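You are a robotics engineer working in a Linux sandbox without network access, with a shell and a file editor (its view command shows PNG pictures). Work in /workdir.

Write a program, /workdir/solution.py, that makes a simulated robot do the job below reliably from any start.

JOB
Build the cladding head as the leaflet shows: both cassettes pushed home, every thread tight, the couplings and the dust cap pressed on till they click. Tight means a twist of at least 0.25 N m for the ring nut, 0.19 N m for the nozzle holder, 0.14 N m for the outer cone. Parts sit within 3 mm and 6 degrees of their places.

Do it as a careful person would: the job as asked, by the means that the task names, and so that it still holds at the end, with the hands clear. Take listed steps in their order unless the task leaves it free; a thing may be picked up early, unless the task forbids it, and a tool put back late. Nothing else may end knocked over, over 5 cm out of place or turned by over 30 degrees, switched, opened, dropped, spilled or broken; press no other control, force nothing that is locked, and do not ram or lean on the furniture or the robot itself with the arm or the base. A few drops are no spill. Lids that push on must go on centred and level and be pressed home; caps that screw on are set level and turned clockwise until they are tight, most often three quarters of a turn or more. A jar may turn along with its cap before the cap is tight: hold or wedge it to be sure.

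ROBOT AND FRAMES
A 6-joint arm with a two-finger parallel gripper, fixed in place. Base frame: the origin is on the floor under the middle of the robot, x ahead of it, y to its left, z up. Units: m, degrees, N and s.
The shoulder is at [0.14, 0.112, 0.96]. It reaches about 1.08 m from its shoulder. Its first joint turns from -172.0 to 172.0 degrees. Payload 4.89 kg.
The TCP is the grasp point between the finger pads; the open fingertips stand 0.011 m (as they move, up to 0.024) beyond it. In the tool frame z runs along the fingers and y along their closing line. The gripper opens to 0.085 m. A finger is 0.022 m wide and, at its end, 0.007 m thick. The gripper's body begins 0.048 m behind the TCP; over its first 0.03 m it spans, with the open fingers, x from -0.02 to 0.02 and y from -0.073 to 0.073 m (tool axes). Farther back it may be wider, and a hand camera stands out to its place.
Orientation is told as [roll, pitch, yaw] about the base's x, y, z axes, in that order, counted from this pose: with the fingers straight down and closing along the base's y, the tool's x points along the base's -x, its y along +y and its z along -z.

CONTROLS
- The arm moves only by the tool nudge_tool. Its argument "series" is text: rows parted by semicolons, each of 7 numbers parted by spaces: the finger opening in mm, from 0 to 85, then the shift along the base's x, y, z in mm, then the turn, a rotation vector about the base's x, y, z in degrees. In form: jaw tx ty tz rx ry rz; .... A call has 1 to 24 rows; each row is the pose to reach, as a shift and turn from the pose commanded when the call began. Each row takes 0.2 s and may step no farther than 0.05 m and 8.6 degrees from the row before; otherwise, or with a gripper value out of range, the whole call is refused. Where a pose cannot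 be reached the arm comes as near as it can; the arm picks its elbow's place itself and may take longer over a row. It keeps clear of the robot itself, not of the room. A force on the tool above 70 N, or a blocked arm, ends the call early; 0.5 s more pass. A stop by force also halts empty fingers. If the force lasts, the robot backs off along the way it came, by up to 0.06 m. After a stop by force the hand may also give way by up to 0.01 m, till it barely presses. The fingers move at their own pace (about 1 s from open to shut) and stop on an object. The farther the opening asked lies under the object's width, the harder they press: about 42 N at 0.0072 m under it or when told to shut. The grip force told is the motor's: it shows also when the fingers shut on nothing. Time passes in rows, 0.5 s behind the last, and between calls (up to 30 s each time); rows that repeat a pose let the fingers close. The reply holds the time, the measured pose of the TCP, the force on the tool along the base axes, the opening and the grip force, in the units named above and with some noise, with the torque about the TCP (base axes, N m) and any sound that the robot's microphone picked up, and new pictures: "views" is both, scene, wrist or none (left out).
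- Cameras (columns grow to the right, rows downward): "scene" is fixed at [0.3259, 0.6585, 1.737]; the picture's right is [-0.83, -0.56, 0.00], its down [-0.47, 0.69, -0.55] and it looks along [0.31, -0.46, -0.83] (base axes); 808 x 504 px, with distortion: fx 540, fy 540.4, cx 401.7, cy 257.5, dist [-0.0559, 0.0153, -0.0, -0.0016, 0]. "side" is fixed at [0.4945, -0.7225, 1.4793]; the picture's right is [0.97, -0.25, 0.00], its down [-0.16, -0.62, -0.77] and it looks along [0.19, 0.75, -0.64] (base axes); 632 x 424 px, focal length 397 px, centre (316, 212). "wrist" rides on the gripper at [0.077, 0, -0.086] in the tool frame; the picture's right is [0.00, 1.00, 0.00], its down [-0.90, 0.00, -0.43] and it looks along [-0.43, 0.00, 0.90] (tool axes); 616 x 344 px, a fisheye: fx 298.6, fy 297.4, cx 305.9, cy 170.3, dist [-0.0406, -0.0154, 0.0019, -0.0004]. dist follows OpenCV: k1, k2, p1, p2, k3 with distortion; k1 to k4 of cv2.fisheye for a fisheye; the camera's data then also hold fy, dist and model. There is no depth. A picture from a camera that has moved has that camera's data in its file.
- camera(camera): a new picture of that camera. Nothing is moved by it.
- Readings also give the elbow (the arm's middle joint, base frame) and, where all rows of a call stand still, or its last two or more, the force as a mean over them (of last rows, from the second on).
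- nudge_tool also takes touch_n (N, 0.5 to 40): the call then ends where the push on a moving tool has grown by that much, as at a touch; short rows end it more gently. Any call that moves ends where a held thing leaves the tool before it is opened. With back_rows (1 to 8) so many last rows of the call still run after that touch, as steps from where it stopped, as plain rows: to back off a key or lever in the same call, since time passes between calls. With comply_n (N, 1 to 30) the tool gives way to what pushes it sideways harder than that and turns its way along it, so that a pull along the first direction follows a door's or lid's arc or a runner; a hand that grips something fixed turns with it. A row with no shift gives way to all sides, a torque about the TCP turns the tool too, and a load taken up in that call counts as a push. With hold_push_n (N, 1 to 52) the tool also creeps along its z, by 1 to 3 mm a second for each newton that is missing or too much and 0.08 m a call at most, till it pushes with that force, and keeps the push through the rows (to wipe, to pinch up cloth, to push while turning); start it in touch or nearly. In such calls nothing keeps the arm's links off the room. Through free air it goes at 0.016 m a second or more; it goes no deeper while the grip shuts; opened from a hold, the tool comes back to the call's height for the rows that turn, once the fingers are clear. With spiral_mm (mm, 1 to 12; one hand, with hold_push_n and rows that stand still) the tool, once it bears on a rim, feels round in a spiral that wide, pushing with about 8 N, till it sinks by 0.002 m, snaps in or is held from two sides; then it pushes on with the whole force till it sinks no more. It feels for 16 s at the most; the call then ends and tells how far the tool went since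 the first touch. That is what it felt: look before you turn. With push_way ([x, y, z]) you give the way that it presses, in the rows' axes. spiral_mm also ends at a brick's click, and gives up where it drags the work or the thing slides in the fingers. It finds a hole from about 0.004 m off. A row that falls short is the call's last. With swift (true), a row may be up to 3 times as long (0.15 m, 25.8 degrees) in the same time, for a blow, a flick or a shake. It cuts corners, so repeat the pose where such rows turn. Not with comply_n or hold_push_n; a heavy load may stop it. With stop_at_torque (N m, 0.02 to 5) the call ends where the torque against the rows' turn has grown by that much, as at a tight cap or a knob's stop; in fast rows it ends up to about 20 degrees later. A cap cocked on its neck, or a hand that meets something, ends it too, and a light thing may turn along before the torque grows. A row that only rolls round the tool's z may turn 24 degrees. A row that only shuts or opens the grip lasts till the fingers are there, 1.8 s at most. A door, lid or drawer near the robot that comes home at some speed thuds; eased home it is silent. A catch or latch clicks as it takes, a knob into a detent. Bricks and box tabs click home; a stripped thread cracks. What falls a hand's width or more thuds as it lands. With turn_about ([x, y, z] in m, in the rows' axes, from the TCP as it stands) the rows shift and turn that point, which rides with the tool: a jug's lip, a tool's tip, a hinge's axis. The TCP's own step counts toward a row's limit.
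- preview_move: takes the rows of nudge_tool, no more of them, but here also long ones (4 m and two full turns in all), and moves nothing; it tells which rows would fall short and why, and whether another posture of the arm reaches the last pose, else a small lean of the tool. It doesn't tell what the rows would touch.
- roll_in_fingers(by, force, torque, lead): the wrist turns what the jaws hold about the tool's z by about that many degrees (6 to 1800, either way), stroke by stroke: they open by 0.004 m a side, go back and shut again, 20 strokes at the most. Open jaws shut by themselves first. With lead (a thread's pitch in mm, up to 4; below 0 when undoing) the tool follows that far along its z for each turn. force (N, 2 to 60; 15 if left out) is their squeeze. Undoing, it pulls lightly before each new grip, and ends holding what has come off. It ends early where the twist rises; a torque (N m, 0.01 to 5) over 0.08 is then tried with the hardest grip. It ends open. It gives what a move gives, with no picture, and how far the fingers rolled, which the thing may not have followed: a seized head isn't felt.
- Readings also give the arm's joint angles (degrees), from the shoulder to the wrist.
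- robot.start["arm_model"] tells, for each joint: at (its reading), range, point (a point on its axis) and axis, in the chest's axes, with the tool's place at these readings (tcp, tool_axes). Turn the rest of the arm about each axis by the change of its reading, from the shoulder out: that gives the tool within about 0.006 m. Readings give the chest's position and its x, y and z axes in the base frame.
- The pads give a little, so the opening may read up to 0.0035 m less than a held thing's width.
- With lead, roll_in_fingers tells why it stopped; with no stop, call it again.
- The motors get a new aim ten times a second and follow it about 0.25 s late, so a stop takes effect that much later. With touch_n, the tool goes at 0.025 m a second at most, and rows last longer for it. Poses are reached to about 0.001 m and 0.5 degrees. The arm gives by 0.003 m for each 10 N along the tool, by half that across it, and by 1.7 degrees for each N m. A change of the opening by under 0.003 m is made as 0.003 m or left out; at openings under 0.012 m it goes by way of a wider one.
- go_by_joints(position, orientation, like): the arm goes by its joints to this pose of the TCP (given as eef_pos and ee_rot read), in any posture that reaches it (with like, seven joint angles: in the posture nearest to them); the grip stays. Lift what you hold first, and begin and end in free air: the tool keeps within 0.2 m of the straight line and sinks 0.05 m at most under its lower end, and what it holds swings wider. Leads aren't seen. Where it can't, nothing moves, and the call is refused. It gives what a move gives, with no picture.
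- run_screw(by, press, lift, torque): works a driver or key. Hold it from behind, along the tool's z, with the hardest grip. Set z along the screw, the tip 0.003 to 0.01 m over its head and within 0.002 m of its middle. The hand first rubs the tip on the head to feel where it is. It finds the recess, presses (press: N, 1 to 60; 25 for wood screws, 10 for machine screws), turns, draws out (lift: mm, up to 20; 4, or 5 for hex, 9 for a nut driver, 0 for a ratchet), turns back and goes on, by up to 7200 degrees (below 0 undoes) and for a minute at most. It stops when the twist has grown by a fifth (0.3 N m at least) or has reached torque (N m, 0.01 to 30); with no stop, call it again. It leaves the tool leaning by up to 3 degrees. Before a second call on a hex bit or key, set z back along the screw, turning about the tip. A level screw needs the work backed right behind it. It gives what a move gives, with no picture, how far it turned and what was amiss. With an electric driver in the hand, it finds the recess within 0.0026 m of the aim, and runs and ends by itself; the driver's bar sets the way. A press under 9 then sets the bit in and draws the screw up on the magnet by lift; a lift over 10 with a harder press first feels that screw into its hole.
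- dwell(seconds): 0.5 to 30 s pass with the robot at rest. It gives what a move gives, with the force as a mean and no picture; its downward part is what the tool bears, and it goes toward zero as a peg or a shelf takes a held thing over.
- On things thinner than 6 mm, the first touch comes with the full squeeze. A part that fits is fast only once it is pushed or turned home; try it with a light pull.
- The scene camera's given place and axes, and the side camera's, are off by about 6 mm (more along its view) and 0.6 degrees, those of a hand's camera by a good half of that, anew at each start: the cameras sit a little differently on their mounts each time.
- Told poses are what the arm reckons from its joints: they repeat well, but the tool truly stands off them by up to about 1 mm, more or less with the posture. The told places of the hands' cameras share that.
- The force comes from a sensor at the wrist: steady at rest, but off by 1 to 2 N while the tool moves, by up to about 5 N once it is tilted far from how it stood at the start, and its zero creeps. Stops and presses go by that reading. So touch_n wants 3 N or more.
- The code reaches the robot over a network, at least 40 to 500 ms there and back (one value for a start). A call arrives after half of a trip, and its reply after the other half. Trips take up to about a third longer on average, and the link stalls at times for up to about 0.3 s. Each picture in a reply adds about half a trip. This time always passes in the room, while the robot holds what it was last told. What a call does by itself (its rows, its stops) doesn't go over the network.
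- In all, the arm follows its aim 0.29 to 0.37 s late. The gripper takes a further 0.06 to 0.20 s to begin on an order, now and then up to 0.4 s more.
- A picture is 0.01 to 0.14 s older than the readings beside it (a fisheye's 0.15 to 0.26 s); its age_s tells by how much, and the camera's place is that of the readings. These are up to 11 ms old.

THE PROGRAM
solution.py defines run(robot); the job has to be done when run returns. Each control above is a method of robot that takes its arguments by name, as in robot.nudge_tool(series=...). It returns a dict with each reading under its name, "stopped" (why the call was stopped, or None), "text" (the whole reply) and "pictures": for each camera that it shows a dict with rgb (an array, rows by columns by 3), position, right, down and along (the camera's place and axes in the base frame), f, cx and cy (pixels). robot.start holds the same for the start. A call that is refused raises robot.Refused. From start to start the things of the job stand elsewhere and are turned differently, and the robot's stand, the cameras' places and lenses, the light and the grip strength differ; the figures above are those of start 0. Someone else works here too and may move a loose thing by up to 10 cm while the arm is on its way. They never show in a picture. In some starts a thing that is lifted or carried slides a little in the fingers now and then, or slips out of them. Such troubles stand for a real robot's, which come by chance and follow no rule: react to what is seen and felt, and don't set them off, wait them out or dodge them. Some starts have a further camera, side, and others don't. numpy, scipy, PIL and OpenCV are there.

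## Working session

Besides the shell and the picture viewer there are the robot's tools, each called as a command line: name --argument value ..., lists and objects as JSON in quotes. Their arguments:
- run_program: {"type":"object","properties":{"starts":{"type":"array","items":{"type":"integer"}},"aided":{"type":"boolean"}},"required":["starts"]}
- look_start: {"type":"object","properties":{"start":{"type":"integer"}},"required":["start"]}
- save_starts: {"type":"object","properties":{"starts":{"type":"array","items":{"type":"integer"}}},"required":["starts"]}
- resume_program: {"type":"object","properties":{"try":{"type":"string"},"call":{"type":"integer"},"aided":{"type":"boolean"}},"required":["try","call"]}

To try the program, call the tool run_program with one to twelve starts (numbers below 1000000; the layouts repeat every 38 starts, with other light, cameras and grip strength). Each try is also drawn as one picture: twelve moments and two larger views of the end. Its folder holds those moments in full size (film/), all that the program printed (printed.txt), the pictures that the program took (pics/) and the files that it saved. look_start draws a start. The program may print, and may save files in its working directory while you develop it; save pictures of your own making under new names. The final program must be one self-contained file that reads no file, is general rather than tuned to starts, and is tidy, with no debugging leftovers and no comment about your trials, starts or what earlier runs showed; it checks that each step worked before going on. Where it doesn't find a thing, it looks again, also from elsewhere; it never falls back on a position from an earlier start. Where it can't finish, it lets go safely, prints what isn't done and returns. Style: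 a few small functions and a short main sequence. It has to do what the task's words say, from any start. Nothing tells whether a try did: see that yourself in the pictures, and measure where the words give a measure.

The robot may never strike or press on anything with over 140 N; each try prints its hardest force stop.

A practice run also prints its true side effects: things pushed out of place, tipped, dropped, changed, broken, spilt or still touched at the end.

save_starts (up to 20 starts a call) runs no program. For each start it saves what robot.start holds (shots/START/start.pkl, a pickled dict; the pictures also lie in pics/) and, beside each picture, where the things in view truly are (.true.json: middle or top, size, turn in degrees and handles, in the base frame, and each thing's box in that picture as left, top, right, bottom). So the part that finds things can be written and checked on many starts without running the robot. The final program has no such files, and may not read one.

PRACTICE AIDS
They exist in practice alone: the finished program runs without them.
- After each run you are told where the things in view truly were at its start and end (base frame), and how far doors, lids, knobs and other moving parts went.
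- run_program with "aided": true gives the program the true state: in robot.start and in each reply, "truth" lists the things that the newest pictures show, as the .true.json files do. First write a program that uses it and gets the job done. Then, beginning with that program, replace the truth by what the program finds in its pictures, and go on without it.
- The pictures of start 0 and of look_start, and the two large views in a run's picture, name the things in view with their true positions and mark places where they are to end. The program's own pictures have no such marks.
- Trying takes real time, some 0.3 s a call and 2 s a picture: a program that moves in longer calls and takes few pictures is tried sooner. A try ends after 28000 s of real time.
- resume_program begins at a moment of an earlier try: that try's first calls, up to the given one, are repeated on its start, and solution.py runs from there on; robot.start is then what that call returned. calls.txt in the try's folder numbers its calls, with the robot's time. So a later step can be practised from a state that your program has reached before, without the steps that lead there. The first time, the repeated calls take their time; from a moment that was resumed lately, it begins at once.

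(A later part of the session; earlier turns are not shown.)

```bash
cd /workdir/dev; cat m40_parts.py m60_find.py
```

```text
# ---------------------------------------------------------------- the parts

TABLE = 740.
STEEL, DARK, WHITE, YELLOW, ORANGE, RED, GREEN, BLUE, BROWN, BRASS, COPPER, GLASS, CLOTH = range(13)
PORTS = {RED: shift(20, 62, 66), BLUE: shift(-20, 62, 66), GREEN: shift(0, -62, 66)}
SLOTS = {YELLOW: 18.8, ORANGE: 42.8}
SOCKETS = [turn(a * Z) @ shift(51.5, 0, 27.5) @ turn(-15 * Y) for a in (45, -45, 135, -135)]


def body_shape(plate):
    face = shift(-38, 0, 0) @ turn(-90 * Y)
    return Shape(block(DARK, (-38, 38), (-82, 82), (10, 66)),
                 lathe(STEEL, (12, 66), (12, 108), (0, 108)),
                 block(STEEL, (-8.5, 8.5), (-8.5, 8.5), (108, 128)),
                 lathe(STEEL, (7.8, 128), (7.8, 168), (0, 168)),
                 *(lathe(colour, (11.55, 0), (11.55, .1), (4.75, .1), (4.75, 0), at=T) for colour, T in PORTS.items()),
                 *(block(DARK, (z, z + 12.4), (-20.4, 20.4), (0, .05), face) for z in SLOTS.values()),
                 *[block(STEEL, (-52, 52), (-104, 104), (0, 10))] * plate, spacing=1.5 + plate)


def cassette_shape(colour):
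    return Shape(prism(colour, [(0, -20), (56, -20), (58.2, -17.8), (58.2, 17.8), (56, 20), (0, 20)], .5, 12.4),
                 block(colour, (-4.4, 0), (-24.7, 24.7), (0, 15)), block(colour, (-27, -4.4), (-6.9, 6.9), (1, 15)),
                 disc(GLASS, 15.7, shift(38.2, 0, 12.4)))


def coupling_shape(colour):
    return Shape(lathe(STEEL, (0, 0), (3.2, 0), (4, .8), (4, 14)),
                 lathe(colour, (4, 14), (7, 14), (7.9, 14.9), (7.9, 33.1), (7, 34), (4.5, 34)),
                 lathe(STEEL, (4.5, 34), (4.5, 40.2), (3.7, 41), (0, 41)))


def carrier_shape():
    arm = [(19, -11), (50, -11)] + [(56 + 12.6 * np.cos(a), 12.6 * np.sin(a)) for a in np.linspace(-1.8, 1.8, 17)]
    return Shape(lathe(STEEL, (0, 0), (22.1, 0), (22.1, 24.4), (0, 24.4)),
                 block(CLOTH, (-8.7, 8.7), (-8.7, 8.7), (24.4, 24.45)),
                 *(prism(STEEL, arm + [(50, 11), (19, 11)], 0, 10, turn(a * Z)) for a in (45, -45, 135, -135)),
                 *(lathe(STEEL, (9, -18), (9, 0), (4.4, 0), (4.4, -14), (0, -14), at=T, sides=24) for T in SOCKETS))


BODY, BODY_AND_PLATE = body_shape(0), body_shape(1)
RACK = Shape(block(DARK, (-46, 46), (-92, 92), (0, 20)), spacing=2.5,
             *(disc(DARK, 5.6, shift(x, y, 20)) for x in (-23, 23) for y in (-69, -23, 23, 69)))
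JET_SHAPE = Shape(lathe(COPPER, (0, 0), (3.2, 0), (3.8, .6), (3.8, 15), (7.1, 16.7), (7.1, 28.8), (3.1, 28.8), (3.1, 40.5),
                        (1.7, 47.5), (0, 47.5)))
INNER_SHAPE = Shape(lathe(BRASS, (0, 0), (4, 0), (4, 6), (7.5, 8), (8, 10.4), (8, 15.5), (2, 36.5), (0, 36.5)))
HOLDER_SHAPE = Shape(lathe(BRASS, (0, 0), (17, 0), (17, 20), (10, 20), (10, 28), (5.6, 28), (5.6, 18), (0, 18)))
OUTER_SHAPE = Shape(lathe(COPPER, (0, 10), (10.3, 10), (10.3, 0), (15, 0), (15, 10.5), (8, 29.6), (5.6, 29.6), (5.6, 36.8),
                          (3.9, 36.8), (3.9, 30), (0, 30)))
CAP_SHAPE = Shape(lathe(RED, (0, 0), (9.1, 0), (9.9, .9), (9.9, 13.1), (9.1, 14), (0, 14)))


def patch_points(xs, zs):
    return np.array([(x, 0, z) for x in np.linspace(*xs, 9 if xs[0] < xs[1] else 1) for z in np.arange(zs[0], zs[1] + .1, .5)])


class Kind:
    """A sort of part: its shape, where the pads may take it, and how it may rest on the table.

    The pads close along its y on a band between two heights, and keep above its floor. It looks the
    same after a turn by its period (0: any). Its tilts are those at which it comes to rest. It can
    be fitted by a hand at one of its leans.
    """

    def __init__(self, name, colour, shape, width, band, floor=1.5, period=0, tilts=(0,), leans=range(0, 71, 5),
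                 span=(0, 0)):
        self.name, self.colour, self.shape = name, colour, shape
        self.floor, self.period, self.tilts, self.leans = floor, period, tilts, leans
        self.grips = [(twist, width, patch_points(span, band), [(-X, 7.2)] * (period == 360))
                      for twist in ((0, 45) if period == 90 else (0,))]
        self.rests = [self.grounded(turn(tilt * Y)) for tilt in tilts]

    def spare_grips(self, standing):
        """Grips that are good enough to move it: a cassette by its sides, a lying part by its ends."""
        if self.period == 360:
            return [(0, 40, patch_points((8, 30), (2, 12)), [(X, 3)])]
        middle = self.shape.centre + np.array([(x, y, 0) for x in np.arange(-3, 3.1, .5) for y in (-2, 0, 2)])
        return [] if standing else [(twist, 2 * self.shape.centre[2], middle, []) for twist in (90, -90)]

    def grounded(self, T):
        """The pose, raised or lowered till the part just touches the table."""
        return shift(z=TABLE - carry(T, self.shape.faces)[..., 2].min()) @ T


def ring_kind(name, colour, bore, radius, height, **more):
    return Kind(name, colour, Shape(ring(colour, bore, radius, height)), 2 * radius, (1, height - .5), **more)


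LENS, WINDOW = (Kind(name, colour, cassette_shape(colour), 13.8, (2, 14), period=360, span=(-26, -7))
                for name, colour in (("lens cassette", YELLOW), ("window cassette", ORANGE)))
COUPLINGS = [Kind(name + " coupling", colour, coupling_shape(colour), 15.8, (15, 33), 11, tilts=(90, 0, 180))
             for name, colour in (("red", RED), ("blue", BLUE), ("green", GREEN))]
INSULATOR = ring_kind("insulator ring", WHITE, 12.5, 26, 10)
JACKET = ring_kind("cooling jacket", BLUE, 12.5, 28, 22)
SPACER = ring_kind("spacer ring", DARK, 12.5, 23, 10)
CARRIER = Kind("jet carrier", STEEL, carrier_shape(), 44.2, (11, 24), 11.5, period=90)
DIFFUSER = ring_kind("gas diffuser", BROWN, 8.6, 18, 10)
NUT = ring_kind("ring nut", STEEL, 8.7, 21, 14, leans=(0,))
HOLDER = Kind("nozzle holder", BRASS, HOLDER_SHAPE, 34, (2, 19), 3, leans=(0,))
INNER = Kind("inner cone", BRASS, INNER_SHAPE, 16, (9, 15.5), 7.5, tilts=(0, 106))
OUTER = Kind("outer cone", COPPER, OUTER_SHAPE, 30, (1, 10.5), tilts=(110, 0), leans=(0,))
JET = Kind("powder jet", COPPER, JET_SHAPE, 14.2, (17.5, 28.5), 17, tilts=(0, 80, 106))
CAP = Kind("dust cap", RED, CAP_SHAPE, 19.8, (2, 13), 3)


# ---------------------------------------------------------------- finding the body

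def port_marks(view, colour):
    """Places, level with the body's top, of the spots of a port's colour on a dark ground."""
    rgb = cv2.GaussianBlur(view.rgb, (0, 0), 0.8) + 6
    channel = (RED, GREEN, BLUE).index(colour)
    rest = np.delete(rgb, channel, 2)
    vivid = (rgb[..., channel] > 1.55 * rest.min(2)) & (rgb[..., channel] > (1.6, 1.12, 1.35)[channel] * rest.max(2))
    _, _, stats, middles = cv2.connectedComponentsWithStats(vivid.astype(np.uint8))
    middles = middles[(stats[:, 4] > 8) & (stats[:, 4] < 4000)]
    return view.on_level(middles, TABLE + 66)


def find_body(view):
    """The body's pose, from its three coloured ports on its dark top; None if they don't show."""
    ports = np.array([T[:3, 3] for T in PORTS.values()])
    top = np.array([(x, y, 66) for x in (-28, -14, 14, 28) for y in range(-42, 43, 12)])
    found = []
    for marks in itertools.product(*(port_marks(view, colour) for colour in PORTS)):
        if norm(marks[0] - marks[1]) > 55 or norm(marks[0] - marks[2]) > 150:
            continue
        marks = np.array(marks)
        a, b = ((p - p.mean(0)) @ (1, 1j, 0) for p in (ports, marks))
        T = pose(marks.mean(0)) @ turn(np.angle(b @ a.conj(), deg=True) * Z) @ pose(-ports.mean(0))
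        misfit = norm(carry(T, ports) - marks, axis=1).max()
        shade = np.median(sample(view.rgb, view.project(carry(T, top))[None]).mean(-1))
        if misfit < 8 and shade < 0.65 * np.median(view.rgb) and norm(T[:2, 3]) < 1150:
            found.append((misfit, T))
    return min(found, key=lambda c: c[0], default=(0, None))[1]
```

```bash
cd /workdir/dev; cat m50_plan.py x_cell.py x_common.py
```

```text
# ---------------------------------------------------------------- keeping clear

HOVER = 50.
FROM_ABOVE = np.outer((0, 5, 22, HOVER), Z)


def fingertip(gap):
    """How far the fingertips stand beyond the TCP."""
    return np.sqrt(57.2 ** 2 - (gap / 2 - 6) ** 2) - 32.8


def hand_boxes(gap):
    """Low and high corners of the boxes that hold the hand's half at positive y."""
    t, h = fingertip(gap), gap / 2
    return np.array([[(-11, h, t - 38), (11, h + 7.5, t)], [(-9, h, t - 38), (9, h + 14, t - 8)],
                     [(-15, h, t - 60), (15, h + 19, t - 33)], [(-12, h, t - 75), (12, h + 37, t - 38)],
                     [(-20, 0, -95), (20, max(62, h + 33), -48)], [(0, 0, -125), (88, 13, -82)],
                     [(60, 0, -125), (98, 13, -98)], [(-57, 0, -120), (0, 13, -78)]])


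def finger_shape(gap):
    boxes = hand_boxes(gap)[:4]
    return Shape(*(block(DARK, (a[0], b[0]), (side * a[1], side * b[1]), (a[2], b[2]))
                   for a, b in boxes for side in (1, -1)), spacing=20)


def hand_distance(local, boxes, far):
    """The least distance of points, given in the tool's frame, from the hand."""
    x, y, z = local.T[0], abs(local.T[1]), local.T[2]
    low, high = boxes[:, 0].min(0) - far, boxes[:, 1].max(0) + far
    near = (z < high[2]) & (y < high[1]) & (x > low[0]) & (x < high[0]) & (z > -290)
    x, y, z, boxes = x[near], y[near], z[near], boxes.astype(np.float32)
    squares = sum(np.maximum(np.maximum(boxes[:, 0, k, None] - v, v - boxes[:, 1, k, None]), 0) ** 2
                  for k, v in enumerate((x, y, z)))
    barrel = np.maximum(np.hypot(x, y) - 40, 0) ** 2 + np.maximum(z + 80, 0) ** 2
    return float(np.sqrt(min(squares.min(initial=far ** 2), barrel.min(initial=far ** 2))))


class Room:
    """Points on all the things that the arm has to keep clear of."""

    def __init__(self, points):
        self.points, self.tree = points.T.astype(np.float32, order="C"), cKDTree(points)

    def clearance(self, T, boxes, far=40.):
        """The least distance of the hand's boxes and the wrist from those points."""
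        q = joints_for(T, -8)
        if q is None:
            return -1.
        joints = arm_frames(q)[1][1:]
        links = np.minimum(self.tree.query(joints, distance_upper_bound=75 + far)[0], joints[:, 2] - TABLE) - 72
        back = inv(T).astype(np.float32)
        return min(hand_distance((back[:3, :3] @ self.points + back[:3, 3:]).T, boxes, far), links.min())


def heights(T, boxes):
    """How high each of the hand's boxes stands above the table."""
    up = T[2, :3] * (1, 0, 1) - (0, abs(T[2, 1]), 0)
    return T[2, 3] - TABLE + np.minimum(boxes[:, 0] * up, boxes[:, 1] * up).sum(1)


def raised(T, height):
    """The pose at this height or higher, drawn in towards the shoulder as far as the reach asks."""
    T = shift(z=max(0, TABLE + height - T[2, 3])) @ T
    inward = unit((SHOULDER - T[:3, 3]) * (1, 1, 0))
    for distance in (0, 15, 30, 50, 80, 120, -50, -100):
        q = joints_for(pose(distance * inward) @ T)
        if q is not None:
            return q


def route(room, start, goal, boxes):
    """Joint postures for a way from the start to the goal, over everything that stands between."""
    ends = [joints_for(start, -8), joints_for(goal)]
    tight = min(20, *(room.clearance(T, boxes) - 2 for T in (start, goal)))
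    choices = []
    for height in (0, 130, 190, 250, 310, 380, 450):
        middle = [raised(T, height) for T in (start, goal)]
        if any(q is None for q in ends + middle):
            continue
        climbs = swept_poses([ends[0], middle[0]]) + swept_poses([middle[1], ends[1]])
        margin = min([room.clearance(T, boxes) - tight for T in climbs]
                     + [min(room.clearance(T, boxes) - 28, heights(T, boxes).min() - 70) for T in swept_poses(middle)])
        choices.append((margin, [ends[0], *middle, ends[1]]))
        if margin >= 0:
            break
    if not choices or max(margin for margin, _ in choices) < -15:
        raise Trouble("no free way for the arm")
    return max(choices, key=lambda choice: choice[0])[1]


# ---------------------------------------------------------------- choosing a grasp

Hold = namedtuple("Hold", "score tool width middle")
Grasp = namedtuple("Grasp", "score hold start goal opening")


def pad_hold(patch, width, axes, floors):
    """The pose of a tool with these axes that covers most of a patch with its pads, above all the floors.

    A floor is a plane (normal, offset). Also gives the share of the patch that is covered.
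    """
    tip = fingertip(width - 3)
    x, depth = (v.ravel() for v in np.meshgrid(np.arange(-10, 10.1, .5), np.arange(-3, 16.1, .5)))
    offsets = np.c_[x, 0 * x, tip - depth]
    spots = offsets[:, None] + (patch - patch.mean(0)) @ axes
    covered = (np.clip((10.5 - abs(spots[..., 0])) / 2, 0, 1) * np.clip((tip - spots[..., 2]) / 1.5, 0, 1)).mean(1)
    places = patch.mean(0) - offsets @ axes.T
    for normal, offset in floors:
        lowest = places @ normal + tip * axes[:, 2] @ normal - 11 * abs(axes[:, 0] @ normal)
        covered[lowest < offset] = -1
    best = np.argmax(covered - 0.004 * abs(x) - 0.002 * depth)
    return pose(places[best], axes), covered[best]


def table_floor(T, spare=1.5):
    return T[2, :3], TABLE + spare - T[2, 3]


def holds_on(kind, start, floors, leans, grips):
    """Ways to hold a part that rests at the start, the best first; leans count from its own axis."""
    tilt, found = np.degrees(np.arctan2(-start[2, 0], start[2, 2])), []
    for (twist, width, patch, fences), lean in itertools.product(grips, leans):
        level_lean = lean - tilt * (twist == 0)
        axes = turn(-tilt * Y * (twist != 0)) @ tool_at((0, 0, 0), twist, lean)
        if abs(level_lean) > 62:
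            continue
        tool, covered = pad_hold(patch, width, axes[:3, :3], [table_floor(start), *floors, *fences])
        length = covered * max(np.ptp(patch[:, 2]), 5)
        if length < 2.8 or hand_distance(carry(inv(tool), kind.shape.skin), hand_boxes(width + 7), 5) < 2:
            continue
        for flip in (0, 180):
            score = min(length, 10) / 8 - (lean ** 2 + level_lean ** 2) / 4000 - (flip == 0) * abs(lean) / 150
            found.append(Hold(score, tool @ turn(flip * Z), width, patch.mean(0)))
    return sorted(found, key=lambda hold: -hold.score)


def comfort(room, poses, boxes):
    """Scores a row of tool poses: 0 with ample room and reach, less if tight, None if impossible."""
    low = heights(poses[0], boxes)
    if low[0] < 0.5 or low[1:].min() < 3:
        return None
    postures = [joints_for(T, 2) for T in poses]
    if any(q is None for q in postures) or np.ptp(postures, axis=0).max() > 90:
        return None
    if room.clearance(poses[0], boxes, far=1) < 0.4:
        return None
    room_left = low[2:].min()
    for T in poses[1:]:
        room_left = min(room_left, room.clearance(T, boxes, far=8))
        if room_left < 1.2:
            return None
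    q = np.array(postures)
    strain = max(0, 32 - q[:, 2].min()) / 18 + max(0, abs(q[:, 4] - 90).max() - 45) / 25 + (q[:, 5] ** 2).max() / 1e5
    return -(max(0, 7 - room_left) / 3.5) ** 2 - strain


def best_pose(room, poses, tool, opening, offsets):
    """The score and the pose of a part at which a tool, coming by these offsets, holds it best."""
    boxes = hand_boxes(opening)
    scores = [comfort(room, [pose(offset) @ T @ tool for offset in offsets], boxes) for T in poses]
    return max(((s, T) for s, T in zip(scores, poses) if s is not None), key=lambda c: c[0], default=(None, None))


def spun(kind, T):
    """The poses at which a part looks the same as at T."""
    return [T @ turn(spin * Z) for spin in np.arange(0, 360, kind.period or 15)]


def plan_grasp(room, kind, start, holds, goals, offsets):
    """The best grasp that takes a part from its start and brings it to one of the goals by these offsets."""
    starts, best = spun(kind, start) if start[2, 2] > 0.9 else [start], None
    for hold, margin in sorted(itertools.product(holds, (14, 7)), key=lambda c: -c[0].score - c[1] / 10):
        score = hold.score - (14 - margin) / 10
        if best and score < best.score + 0.1:
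            break
        taking, taken = best_pose(room, starts, hold.tool, hold.width + margin, FROM_ABOVE)
        if taking is not None and not (best and score + taking < best.score):
            putting, put = best_pose(room, goals, hold.tool, hold.width + 7, offsets)
            if putting is not None and not (best and score + taking + putting < best.score):
                best = Grasp(score + taking + putting, hold, taken, put, hold.width + margin)
    return best


def plan_fitting(room, kind, start, goal, offsets):
    """A grasp that brings a part straight to its place."""
    floor = kind.floor - (0 if start[2, 2] > 0.9 else 6)
    holds = holds_on(kind, start, [(Z, floor)], kind.leans, kind.grips)
    return plan_grasp(room, kind, start, holds, spun(kind, goal), offsets)


def plan_staging(room, kind, start, spots):
    """A grasp that sets a part down on one of the spots, turned so that it is handy there."""
    tilt, choices = np.degrees(np.arctan2(-start[2, 0], start[2, 2])), []
    standing, stand_up = abs(tilt) < 25, kind is OUTER and abs(tilt) > 25
    headings = (45, -45, 75, -75) if kind.period == 360 else range(0, 360, 30) if standing or stand_up else (135, -135)
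    for rest_tilt in (0, 12, 22) if stand_up else ():
        rest = kind.grounded(turn(rest_tilt * Y))
        choices.append((rest, holds_on(kind, start, [table_floor(rest)], range(45, 76, 5), kind.grips), 2 - rest_tilt / 25))
    leans = range(-50 * (kind.period == 360 or not standing), 151, 5)
    rest = kind.grounded(turn((0 if standing else min(kind.tilts, key=lambda t: abs(t - tilt))) * Y))
    choices.append((rest, holds_on(kind, start, [table_floor(rest)], leans, kind.grips + kind.spare_grips(standing)), -3))
    for rest, holds, bonus in choices:
        goals = [shift(*spot) @ turn((heading_of(spot - SHOULDER[:2]) + h) * Z)
                 @ pose(-carry(rest, kind.shape.centre) * (1, 1, 0)) @ rest for spot in spots for h in headings]
        grasp = plan_grasp(room, kind, start, holds, goals, FROM_ABOVE)
        yield grasp and grasp._replace(score=grasp.score + bonus * stand_up)

def leaflet_points():
    y,s=np.meshgrid(np.arange(-230,231,10.),np.arange(0,301,10.)); return np.c_[140+s.ravel()*.5,y.ravel(),s.ravel()*.866]
def at0(kind,x,y,yaw=0,rest=0):
    R=turn(yaw*Z)@kind.rests[rest]; c=carry(R,kind.shape.centre); return shift(x-c[0],y-c[1],0)@R
class Part:
    def __init__(s,kind,T): s.kind=kind; s.pose=T
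class Cell:
    def __init__(s,robot):
        s.robot=Proxy(robot); s.arm=Arm(s.robot); s.mount=np.load('/workdir/dev/M0.npy'); s.body=shift(825.35,150.16,740)
        P=lambda *a:Part(a[0],at0(*a))
        s.parts=dict(lens=P(LENS,700,108,27+180),window=P(WINDOW,652,-73,5+180),red=P(COUPLINGS[0],672,-369,156),blue=P(COUPLINGS[1],630,-19,186),green=P(COUPLINGS[2],588,-155,86),
          insul=P(INSULATOR,611,493),jacket=P(JACKET,884,306),spacer=P(SPACER,650,216),carrier=P(CARRIER,822,566,86),diff=P(DIFFUSER,795,409),nut=P(NUT,908,173),holder=P(HOLDER,717.5,242.8),
          inner=P(INNER,844,32),outer=P(OUTER,878,-24,68),j0=P(JET,927,46),j1=P(JET,937,-225),j2=P(JET,707,8),j3=P(JET,638,-178),cap=P(CAP,626,-261))
    def save(s,name):
        pickle.dump((s.robot.n,s.arm.aim,s.arm.jaw,{k:p.pose for k,p in s.parts.items()},s.body,getattr(s,'extra',None),getattr(s,'mid',None)),open(f'state_{name}.pkl','wb')); print('== saved',name,'call',s.robot.n,'t',s.arm.reply['clock'])
    def load(s,path):
        s.robot.n,s.arm.aim,s.arm.jaw,ps,s.body,s.extra,s.mid=pickle.load(open(path,'rb'))
        for k,T in ps.items(): s.parts[k].pose=T
    def room(s,without=None):
        return Room(np.vstack([carry(s.body,BODY_AND_PLATE.skin),carry(s.body,leaflet_points()),carry(shift(825,-180,740),RACK.skin)]+[carry(p.pose,p.kind.shape.skin) for p in s.parts.values() if p is not without]))
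    def view(s,tag=''):
        keep(s.arm,tag); return View(s.arm.reply['pictures']['wrist'],s.arm.pose,s.arm.gap,s.mount)
    def go(s,T,jaw=None,part=None,held=None,**kw):
        boxes=hand_boxes(max(jaw or 0,s.arm.gap))
        if part: P=carry(held,part.kind.shape.skin); boxes=np.concatenate([boxes,[[P.min(0)*(1,0,1),[P[:,0].max(),abs(P[:,1]).max(),P[:,2].max()]]]])
        return s.arm.sweep(route(s.room(part),s.arm.aim,T,boxes),jaw=jaw,**kw)
    def take(s,name,g,squeeze=8):
        a=s.arm; part=s.parts[name]; k=part.kind; part.pose=g.start; A,B=g.start@g.hold.tool,g.goal@g.hold.tool
        print(name,'s=%.2f w=%.0f open=%.0f pick %.0f%s put %.0f%s'%(g.score,g.hold.width,g.opening,angle_between(A[:3,2],-Z),'u' if A[2,0]>0 else 'd',angle_between(B[:3,2],-Z),'u' if B[2,0]>0 else 'd'))
        s.go(shift(z=HOVER)@A,jaw=g.opening,rest=3,views='wrist'); v=s.view(name+'_hover')
        cen=carry(part.pose,k.shape.centre); tr=[t for t in a.reply.get('truth',[]) if t['name']==k.name]
        if tr:
            t=min(tr,key=lambda t:norm(1000*np.array(t['centre'])-cen))
            if norm(1000*np.array(t['centre'][:2])-cen[:2])>6:
                print('   MOVED',t); part.pose=at0(k,*(1000*np.array(t['centre'][:2])),t['yaw']+(180 if t['tilt']>45 else 90 if k.period==360 else 0)); return None
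        old=part.pose; F=[(finger_shape(a.gap),a.pose)]
        part.pose=fit(k.shape,part.pose,[v],np.array([3,3,.1,.01,.01,5 if k.period or old[2,2]<.9 else .01]),others=F,reaches=(8,6,4,3,2,1.5,1,1))
        print('   seen',part.pose[:3,3]-old[:3,3],turn_of(part.pose@inv(old)),'match %.2f'%edge_match(k.shape,part.pose,v,F))
        T=part.pose@g.hold.tool
        a.line(shift(z=20)@T,step=15,rest=2); e=d6(inv(shift(z=20)@T)@a.pose); a.line(T,step=4,rest=2,touch_n=6); print('   err',e[:3],d6(inv(T)@a.pose)[:3])
        a.set_jaw(g.hold.width-squeeze,rest=2); print('   gap %.1f of %.1f'%(a.gap,g.hold.width),'F',a.force,'grip',a.reply['finger_force'],'off',d6(inv(T)@a.pose))
        held=inv(a.pose)@part.pose; held[1,3]-=carry(held,g.hold.middle)[1]
        a.line(shift(z=8)@T,step=4); a.line(shift(z=HOVER)@T,step=15,rest=3,views='wrist')
        s.mid=g.hold.middle
        return s.in_hand(name,held)
    def stage(s,name,spots):
        a=s.arm; part=s.parts[name]; k=part.kind
        g=max((g for g in plan_staging(s.room(part),k,part.pose,np.array(spots,float)) if g),key=lambda g:g.score); print('staging')
        held=s.take(name,g)
        if held is None: return
        T=g.goal@g.hold.tool; s.go(shift(z=HOVER)@T,part=part,held=held); low=carry(T@held,k.shape.skin)[:,2].min()-TABLE
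        a.line(shift(z=8-low)@T,step=15); a.line(shift(z=-2-low)@T,step=2,touch_n=4); print('   down',a.pose[2,3]-T[2,3],low)
        P=a.pose@held; a.set_jaw(g.opening,rest=2); a.line(shift(z=HOVER)@a.aim,step=12,rest=3,views='wrist')
        if P[2,2]>.85: cen=carry(P,k.shape.centre); P=at0(k,cen[0],cen[1],heading_of(P[:3,0]),k.tilts.index(0))
        v=s.view('staged'); F=[(finger_shape(a.gap),a.pose)]
        part.pose=fit(k.shape,P,[v],np.array([3,3,.1,.01,.01,5 if k.period or P[2,2]<.9 else .01]),others=F,reaches=(8,6,4,3,2,1.5,1,1)); print('   staged',part.pose[:3,3]-P[:3,3],'match %.2f'%edge_match(k.shape,part.pose,v,F))
        snap(v,[(k.shape,part.pose)],carry(part.pose,k.shape.centre),k.shape.radius*1.6,name+' staged')
    def pick(s,name,seat,way,lifts,squeeze=8,spots=((650,360),)):
        part=s.parts[name]
        for _ in range(5):
            g=plan_fitting(s.room(part),part.kind,part.pose,s.body@seat,np.outer((0,5)+lifts[1:],s.body[:3,:3]@way))
            if g is None: s.stage(name,spots); continue
            held=s.take(name,g,squeeze)
            if held is not None: return held,g.goal
    def in_hand(s,name,held,label='held'):
        a=s.arm; k=s.parts[name].kind; v=s.view(name+'_held'); F=[(finger_shape(a.gap),a.pose)]
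        fr=a.pose@pose(carry(held,s.mid))
        T=fit(k.shape,a.pose@held,[v],np.array([1,.3,1,.5,3,.5]),fr,F)
        print('   in hand',d6(inv(fr)@T@inv(a.pose@held)@fr),'match %.2f'%edge_match(k.shape,T,v,F),'gap %.1f'%a.gap,'F',a.force); snap(v,[(k.shape,T),(BODY,s.body)],carry(T,k.shape.centre),k.shape.radius*1.6,name+' '+label)
        s.v=v; return inv(a.pose)@T
    def body_seen(s,others=()):
        B=fit(BODY,s.body,[s.v],np.array([1,1,.5,.05,.05,.2]),s.body@shift(z=80),[(finger_shape(s.arm.gap),s.arm.pose),*others]); print('   body',d6(inv(s.body)@B),'match %.2f'%edge_match(BODY,B,s.v)); return B
    def tell(s,label,held,goal):
        a=s.arm; print('   %s: off'%label,d6(inv(goal)@a.pose@held),'F',a.force,'M',np.array(a.reply['wrist_torque']),'gap %.1f'%a.gap,'t',a.reply['clock'])

def final(c,name,goal,half=None):
    a=c.arm; p=c.parts[name]; v=c.view('done'); O=[(BODY,c.body),(finger_shape(a.gap),a.pose)]
    T=fit(p.kind.shape,goal,[v],np.array([.5,.5,3,1,1,1]),others=O); print('   final',d6(inv(goal)@T),'match %.2f'%edge_match(p.kind.shape,T,v,O)); snap(v,[(p.kind.shape,T)],carry(T,p.kind.shape.centre),half or p.kind.shape.radius*1.8,name+' done'); return T

import pickle, time, os
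np.set_printoptions(precision=2, suppress=True, linewidth=170)
LOG = []
class Proxy:
    def __init__(s, robot, n=0): s.r=robot; s.start=robot.start; s.Refused=robot.Refused; s.n=n
    def __getattr__(s, name):
        f=getattr(s.r,name)
        def g(**kw):
            r=f(**kw); s.n+=1
            extra=[l for l in r['text'].split('\n') if l.split(':')[0] not in ('clock','eef_pos','ee_rot','wrist_force','mean force','wrist_torque','finger_gap','finger_force','joint angles','elbow',"joints allow a turn about the tool's z of",'chest position','chest axes')]
            if extra: print('      [%d %s] %s'%(s.n,name,' | '.join(extra).replace("; the commanded pose now lies on the row's line, as far along as the tool got",'').replace('the force on the tool changed by as much as was asked','touch')))
            return r
        return g
def keep(arm, tag='', **kw):
    r = arm.reply
    LOG.append(dict(tag=tag, pic=r['pictures']['wrist'], r={k: v for k, v in r.items() if k != 'pictures'}, **kw))
def dump(): pickle.dump(LOG, open('log.pkl', 'wb'))
def gaze(target, heading, elev, dist):
    T = tool_at((0, 0, 0), heading, 64.5 - elev)
    T[:3, 3] = np.array(target) - T[:3, :3] @ (np.array([77, 0, -86.]) + dist * np.array([-0.431, 0, 0.902]))
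    return T
def crop(view,items,centre,half,size=400,gain=1.25):
    d=unit(centre-view.eye); r=unit(np.cross(d,view.pose[:3,1])); u=np.cross(r,d)
    g=np.linspace(-half,half,size); A,B=np.meshgrid(g,-g)
    im=np.clip(sample(view.rgb,view.project(centre+A[...,None]*r+B[...,None]*u))*gain,0,255).astype(np.uint8)[...,::-1].copy()
    for k,(sh,T) in enumerate(items):
        P=carry(T,sh.edge_points[sh.outline(carry(inv(T),view.eye))])-view.eye
        P=P[P@d>1]; P=P*(norm(centre-view.eye)/(P@d))[:,None]
        for x,y in zip(P@r,P@u): cv2.circle(im,(int(round(((x+half)/(2*half)*(size-1))*4)),int(round(((half-y)/(2*half)*(size-1))*4))),3,[(0,255,0),(255,0,255),(0,255,255)][k%3],-1,cv2.LINE_AA,2)
    return im
IMS=[]
def snap(view,items,centre,half,label='',size=330):
    im=crop(view,items,centre,half,size); cv2.putText(im,label,(4,14),0,0.5,(0,0,0),3); cv2.putText(im,label,(4,14),0,0.5,(255,255,255),1); IMS.append(im)
def sheets(cols=4,rows=3):
    for k in range(0,len(IMS),cols*rows):
        ims=IMS[k:k+cols*rows]; ims+=[ims[0]*0]*(-len(ims)%cols)
        cv2.imwrite('sheet%d.png'%(k//(cols*rows)),np.vstack([np.hstack(ims[i:i+cols]) for i in range(0,len(ims),cols)]))
def d6(T): return np.r_[T[:3,3],turn_of(T)]
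```

```bash
cd /workdir/dev; cat x3.py x4.py x6.py x7.py off.py truth.py; ls ../runs ../v | head -80; ls ../shots | head -50
```

```text
def final(c,name,goal,half=None):
    a=c.arm; p=c.parts[name]; v=c.view('done'); O=[(BODY,c.body),(finger_shape(a.gap),a.pose)]
    T=fit(p.kind.shape,goal,[v],np.array([.5,.5,3,1,1,1]),others=O); print('   final',d6(inv(goal)@T),'match %.2f'%edge_match(p.kind.shape,T,v,O)); snap(v,[(p.kind.shape,T)],carry(T,p.kind.shape.centre),half or p.kind.shape.radius*1.8,name+' done')
def run(robot):
    c=Cell(robot); a=c.arm; c.load('/workdir/runs/009_start0/state_window.pkl')
    try:
        for name,col,off in (('red',RED,(0,0)),('blue',BLUE,(1.5,1)),('green',GREEN,(0,0))):
            held,goal=c.pick(name,PORTS[col]@shift(z=-10),Z,(0,25)); goal=shift(z=-4)@goal
            p=c.parts[name]
            c.go(shift(z=30)@goal@inv(held),part=p,held=held,rest=3,views='wrist')
            held=c.in_hand(name,held,'pre'); c.tell('pre',held,goal); c.extra=(held,goal); c.save(name+'_pre')
            G=shift(*off)@goal
            a.line(shift(z=18)@G@inv(held),step=6,rest=2)
            a.line(shift(z=3.5)@G@inv(held),step=2,touch_n=4,rest=2); c.tell('in1',held,goal)
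            if a.reply['stopped'] and (a.pose@held)[2,3]-goal[2,3]>11:
                a.follow([a.aim]*4,hold_push_n=8,spiral_mm=4,push_way=[0,0,-1]); c.tell('spiral',held,goal)
            a.set_jaw(24,rest=2); a.line(shift(z=45)@a.aim,step=15,rest=3,views='wrist'); final(c,name,shift(z=3)@goal)
            p.pose=goal; room=c.room(p)
            tool=tool_at((0,0,41+fingertip(0)),0,0); s,G=best_pose(room,spun(p.kind,goal),tool,0,FROM_ABOVE); T=G@tool
            c.go(shift(z=25)@T,jaw=0,rest=2); c.extra=(T,goal); c.save(name+'_press')
            a.line(shift(z=-2)@T,step=2,touch_n=4); c.tell('touch',inv(tool),G)
            for F in (8,16,24,32):
                a.follow([a.aim]*5,hold_push_n=F); c.tell('press',inv(tool),G)
            a.line(shift(z=40)@T,step=15); a.set_jaw(60,rest=3,views='wrist'); final(c,name,goal); c.save(name)
        for name,z,off in (('insul',66,(0,0)),('jacket',76,(1.5,-1)),('spacer',98,(0,0))):
            held,goal=c.pick(name,shift(z=z),Z,(0,35,70,178-z)); p=c.parts[name]; G=shift(*off)@goal
            c.go(shift(z=180-z)@goal@inv(held),part=p,held=held,rest=3,views='wrist')
            held=c.in_hand(name,held,'pre'); c.body_seen([(p.kind.shape,a.pose@held)]); c.tell('pre',held,goal); c.extra=(held,goal); c.save(name+'_pre')
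            for k in range(4):
                a.line(shift(z=-2+goal[2,3]-(a.aim@held)[2,3])@(a.aim if k else shift(z=180-z)@G@inv(held)) if k else shift(z=-2)@G@inv(held),step=5,touch_n=4); c.tell('down',held,goal)
                if (a.pose@held)[2,3]-goal[2,3]<2: break
                a.follow([a.aim]*4,hold_push_n=8,spiral_mm=4,push_way=[0,0,-1]); c.tell('spiral',held,goal)
            a.set_jaw(2*p.kind.shape.faces[...,0].max()+8,rest=2); a.line(shift(z=178-z)@a.aim,step=15,rest=3,views='wrist'); final(c,name,goal); p.pose=goal; c.save(name)
    finally:
        dump(); sheets()
def run(robot):
    c=Cell(robot); a=c.arm; c.load('/workdir/runs/010_start0/state_spacer.pkl')
    try:
        p=c.parts['red']; goal=p.pose
        tool=tool_at((0,0,41+fingertip(0)),0,0); room=c.room(p); best=[]
        for lean in (0,10,20,30):
            tool=tool_at((0,0,41),0,lean)@shift(z=-fingertip(0)); s,G=best_pose(room,spun(p.kind,goal),tool,0,FROM_ABOVE); print(lean,s)
            if s is not None: break
        T=G@tool; c.go(shift(z=25)@T,jaw=0,rest=2)
        for i in range(4): a.line(shift(z=12)@T,rest=2); print('   settle',d6(inv(shift(z=12)@T)@a.pose))
        a.line(shift(z=-2)@T,step=2,touch_n=4); c.tell('touch',inv(tool),G)
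        for i in range(7):
            a.line(shift(z=-2)@a.aim,rest=1); c.tell('press',inv(tool),G)
            if 'snap' in a.reply['text']: break
        a.line(shift(z=40)@T,step=15,rest=2)
        c.stage('nut',[(650,360),(650,60)]); c.save('nutstaged')
        name='carrier'; z=108; p=c.parts[name]
        held,goal=c.pick(name,shift(z=z),Z,(0,35,70))
        c.go(shift(z=180-z)@goal@inv(held),part=p,held=held,rest=3,views='wrist')
        held=c.in_hand(name,held,'pre'); c.body_seen([(p.kind.shape,a.pose@held)]); 
        a.settle(shift(z=172-z)@goal@inv(held)); c.tell('pre',held,goal); c.extra=(held,goal); c.save(name+'_pre')
        for k in range(3):
            a.line(shift(z=-2+goal[2,3]-(a.aim@held)[2,3])@a.aim,step=5,touch_n=4); c.tell('down',held,goal)
            if (a.pose@held)[2,3]-goal[2,3]<2: break
            a.follow([a.aim]*4,hold_push_n=8,spiral_mm=3,push_way=[0,0,-1]); c.tell('spiral',held,goal)
        a.set_jaw(52,rest=2); a.line(shift(z=178-z)@a.aim,step=15,rest=3,views='wrist'); final(c,name,goal); p.pose=goal; c.save(name)
        name='diff'; z=132.4; p=c.parts[name]
        held,goal=c.pick(name,shift(z=z),Z,(0,46))
        c.go(shift(z=180-z)@goal@inv(held),part=p,held=held,rest=3,views='wrist')
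        held=c.in_hand(name,held,'pre'); a.settle(shift(z=172-z)@goal@inv(held)); c.tell('pre',held,goal); c.extra=(held,goal); c.save(name+'_pre')
        for k in range(3):
            a.line(shift(z=-2+goal[2,3]-(a.aim@held)[2,3])@a.aim,step=5,touch_n=4); c.tell('down',held,goal)
            if (a.pose@held)[2,3]-goal[2,3]<2: break
            a.follow([a.aim]*4,hold_push_n=8,spiral_mm=3,push_way=[0,0,-1]); c.tell('spiral',held,goal)
        a.set_jaw(44,rest=2); a.line(shift(z=178-z)@a.aim,step=15,rest=3,views='wrist'); final(c,name,goal); p.pose=goal; c.save(name)
        name='nut'; z=142.4; p=c.parts[name]
        held,goal=c.pick(name,shift(z=z),Z,(0,36))
        c.go(shift(z=180-z)@goal@inv(held),part=p,held=held,rest=3,views='wrist')
        held=c.in_hand(name,held,'pre'); a.settle(shift(z=172-z)@goal@inv(held)); c.tell('pre',held,goal); c.extra=(held,goal); c.save(name+'_pre')
        a.line(shift(z=-2+goal[2,3]-(a.aim@held)[2,3])@a.aim,step=3,touch_n=4,views='wrist'); c.tell('down',held,goal); c.in_hand(name,held,'down'); c.save('nut_down')
        a.follow([a.aim]*4,hold_push_n=8,spiral_mm=3,push_way=[0,0,-1]); c.tell('spiral',held,goal); c.save('nut_spiral')
    finally:
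        dump(); sheets()
def run(robot):
    c=Cell(robot); a=c.arm; c.load('/workdir/runs/012_start0/state_nut_rolled.pkl'); held,goal=c.extra; name='nut'
    def yaw():
        a.set_jaw(62,rest=1,views='wrist'); return [t['yaw'] for t in a.reply['truth'] if t['name']=='ring nut']
    print(yaw())
    for tq in (0.35,0.45,0.6,0.8,1.0,1.4):
        r=a.note(c.robot.roll_in_fingers(by=90,force=15,torque=tq,lead=1.5),True); print(tq,yaw(),r['clock'])
    for tq in (0.3,0.5,0.7,0.9,1.2):
        T0=a.aim; a.set_jaw(30,rest=3)
        a.follow([a.aim@turn(2*k*Z) for k in range(1,12)],stop_at_torque=tq); print('own',tq,'%.1f'%turn_of(inv(T0)@a.pose)[2],a.reply['wrist_torque'],yaw()); a.line(T0,rest=2)
def lower(c,name,held,goal,way,start,end=-2,tries=2):
    a=c.arm; p=c.parts[name]; k=p.kind
    c.go(pose(way*(start+12))@goal@inv(held),part=p,held=held,rest=3,views='wrist')
    held=c.in_hand(name,held,'pre'); a.line(pose(way*start)@goal@inv(held),rest=2,step=6); c.tell('pre',held,goal); c.extra=(held,goal); c.save(name+'_pre')
    a.line(pose(way*end)@goal@inv(held),step=3,touch_n=4); c.tell('down',held,goal)
    return held
def screw(c,name,held,goal,tq):
    a=c.arm
    for i in range(4):
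        r=a.note(c.robot.roll_in_fingers(by=720,force=15,torque=tq,lead=1.5),True); c.tell('roll',held,goal)
        a.set_jaw(a.gap,rest=3,views='wrist'); T=final(c,name,shift(z=(a.pose@held)[2,3]-goal[2,3])@goal); print('  z',T[2,3]-740)
        if r['stopped']: break
    c.save(name+'_rolled')
    for t in (1.3,1.7,2.2,4):
        T0=a.aim; w=c.parts[name].kind.grips[0][1]; a.set_jaw(w-12,rest=3)
        a.follow([a.aim@turn(2*k*Z) for k in range(1,12)],stop_at_torque=t*tq/1.4); print('own',t*tq/1.4,'%.1f'%turn_of(inv(T0)@a.pose)[2],a.reply['wrist_torque']); a.set_jaw(w+12,rest=2); a.line(T0,rest=2)
    return T
def run(robot):
    c=Cell(robot); a=c.arm; c.load('/workdir/runs/012_start0/state_nut_rolled.pkl'); held,goal=c.extra; c.parts['nut'].pose=goal
    try:
        a.line(shift(z=45)@a.aim,step=15,rest=2)
        name='holder'; held,goal=c.pick(name,shift(z=155.6),Z,(0,22)); held=lower(c,name,held,goal,Z,17)
        c.parts[name].pose=screw(c,name,held,goal,0.27); a.line(shift(z=45)@a.aim,step=15,rest=2); c.save(name); zh=c.parts[name].pose[2,3]-740
        name='inner'; held,goal=c.pick(name,shift(z=zh+22),Z,(0,16)); held=lower(c,name,held,goal,Z,10,-6)
        a.set_jaw(26,rest=2); a.line(shift(z=45)@a.aim,step=15,rest=3,views='wrist'); c.parts[name].pose=final(c,name,goal); c.save(name)
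        name='outer'; held,goal=c.pick(name,shift(z=zh+20),Z,(0,48),spots=((680,60),(650,360))); held=lower(c,name,held,goal,Z,42)
        c.parts[name].pose=screw(c,name,held,goal,0.2); a.line(shift(z=55)@a.aim,step=15,rest=2); c.save(name); zo=c.parts[name].pose[2,3]-740
        for i,S in enumerate(SOCKETS):
            name=f'j{i}'; way=S[:3,2]; held,goal=c.pick(name,shift(z=107.4)@S@shift(z=-15),way,(0,25)); held=lower(c,name,held,goal,way,19,-3)
            if ((a.pose@held)[:3,3]-goal[:3,3])@way>3: a.follow([a.aim]*4,hold_push_n=8,spiral_mm=3,push_way=list(-way)); c.tell('spiral',held,goal)
            if i==0: a.follow([a.aim]*6,hold_push_n=18,push_way=list(-way)); c.tell('push',held,goal)
            a.set_jaw(24,rest=2); a.line(pose(way*45)@a.aim,step=15,rest=3,views='wrist'); c.parts[name].pose=final(c,name,goal); c.save(name)
        name='cap'; held,goal=c.pick(name,shift(z=zo+28),Z,(0,20),squeeze=4); held=lower(c,name,held,goal,Z,13,-6); c.save('cap_down')
        for i in range(6):
            a.line(shift(z=-2)@a.aim,rest=1); c.tell('press',held,goal)
            if 'heard' in a.reply['text']: break
        a.set_jaw(34,rest=2); a.line(shift(z=45)@a.aim,step=15,rest=3,views='wrist'); final(c,name,goal); c.save(name)
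    finally:
        dump(); sheets(5,3)
exec(open('/workdir/dev/tools.py').read())
for m in ('m10_arm','m40_parts','m50_plan','m60_find','truth'): exec(open(f'/workdir/dev/{m}.py').read())
class Fixed(View):
    def __init__(s,p):
        s.rgb=np.asarray(p['rgb'],np.float32); s.focal=np.array([p['f'],p.get('fy',p['f'])]); s.middle=np.array([p['cx'],p['cy']]); s.size=np.array(s.rgb.shape[1::-1])
        d=p.get('dist',[0,0]); s.k=np.array([d[1],d[0],1]); s.pose=pose(1000*np.array(p['position']),np.array([p['right'],p['down'],p['along']]).T); s.eye=s.pose[:3,3]
    def project(s,P):
        l=(np.asarray(P)-s.eye)@s.pose[:3,:3]; f=l[...,:2]/l[...,2:]; return s.middle+s.focal*f*np.polyval(s.k,(f**2).sum(-1,keepdims=True))
    def rays(s,px):
        f=g=(np.asarray(px)-s.middle)/s.focal
        for _ in range(6): f=g/np.polyval(s.k,(f**2).sum(-1,keepdims=True))
        return unit(np.concatenate([f,1+0*f[...,:1]],-1))@s.pose[:3,:3].T
import json,glob,numpy as np
def truth(n):
    seen=[]
    for f in sorted(glob.glob(f'/workdir/shots/{n%38}/pics/*.true.json')):
        for t in json.load(open(f))['things']:
            if not any(s['name']==t['name'] and np.linalg.norm(np.subtract(s['centre'],t['centre']))<0.003 for s in seen): seen.append(t)
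    return seen
../runs:
003_start8
004_start0
005_start0
007_start0
008_start0
009_start0
010_start0
011_start0
012_start0
013_start0
014_start0
015_start0

../v:
a.png
b.png
leaf0.png
leaf1.png
leaf2.png
m0.png
m12.png
m18.png
m24.png
m30.png
m36.png
m6.png
p0.png
p16.png
p32.png
0
1
10
1004
11
12
13
14
15
16
17
18
19
2
20
21
22
23
24
25
26
27
28
29
3
30
31
32
33
34
35
36
37
38
4
42
5
52
6
7
76
8
9
```

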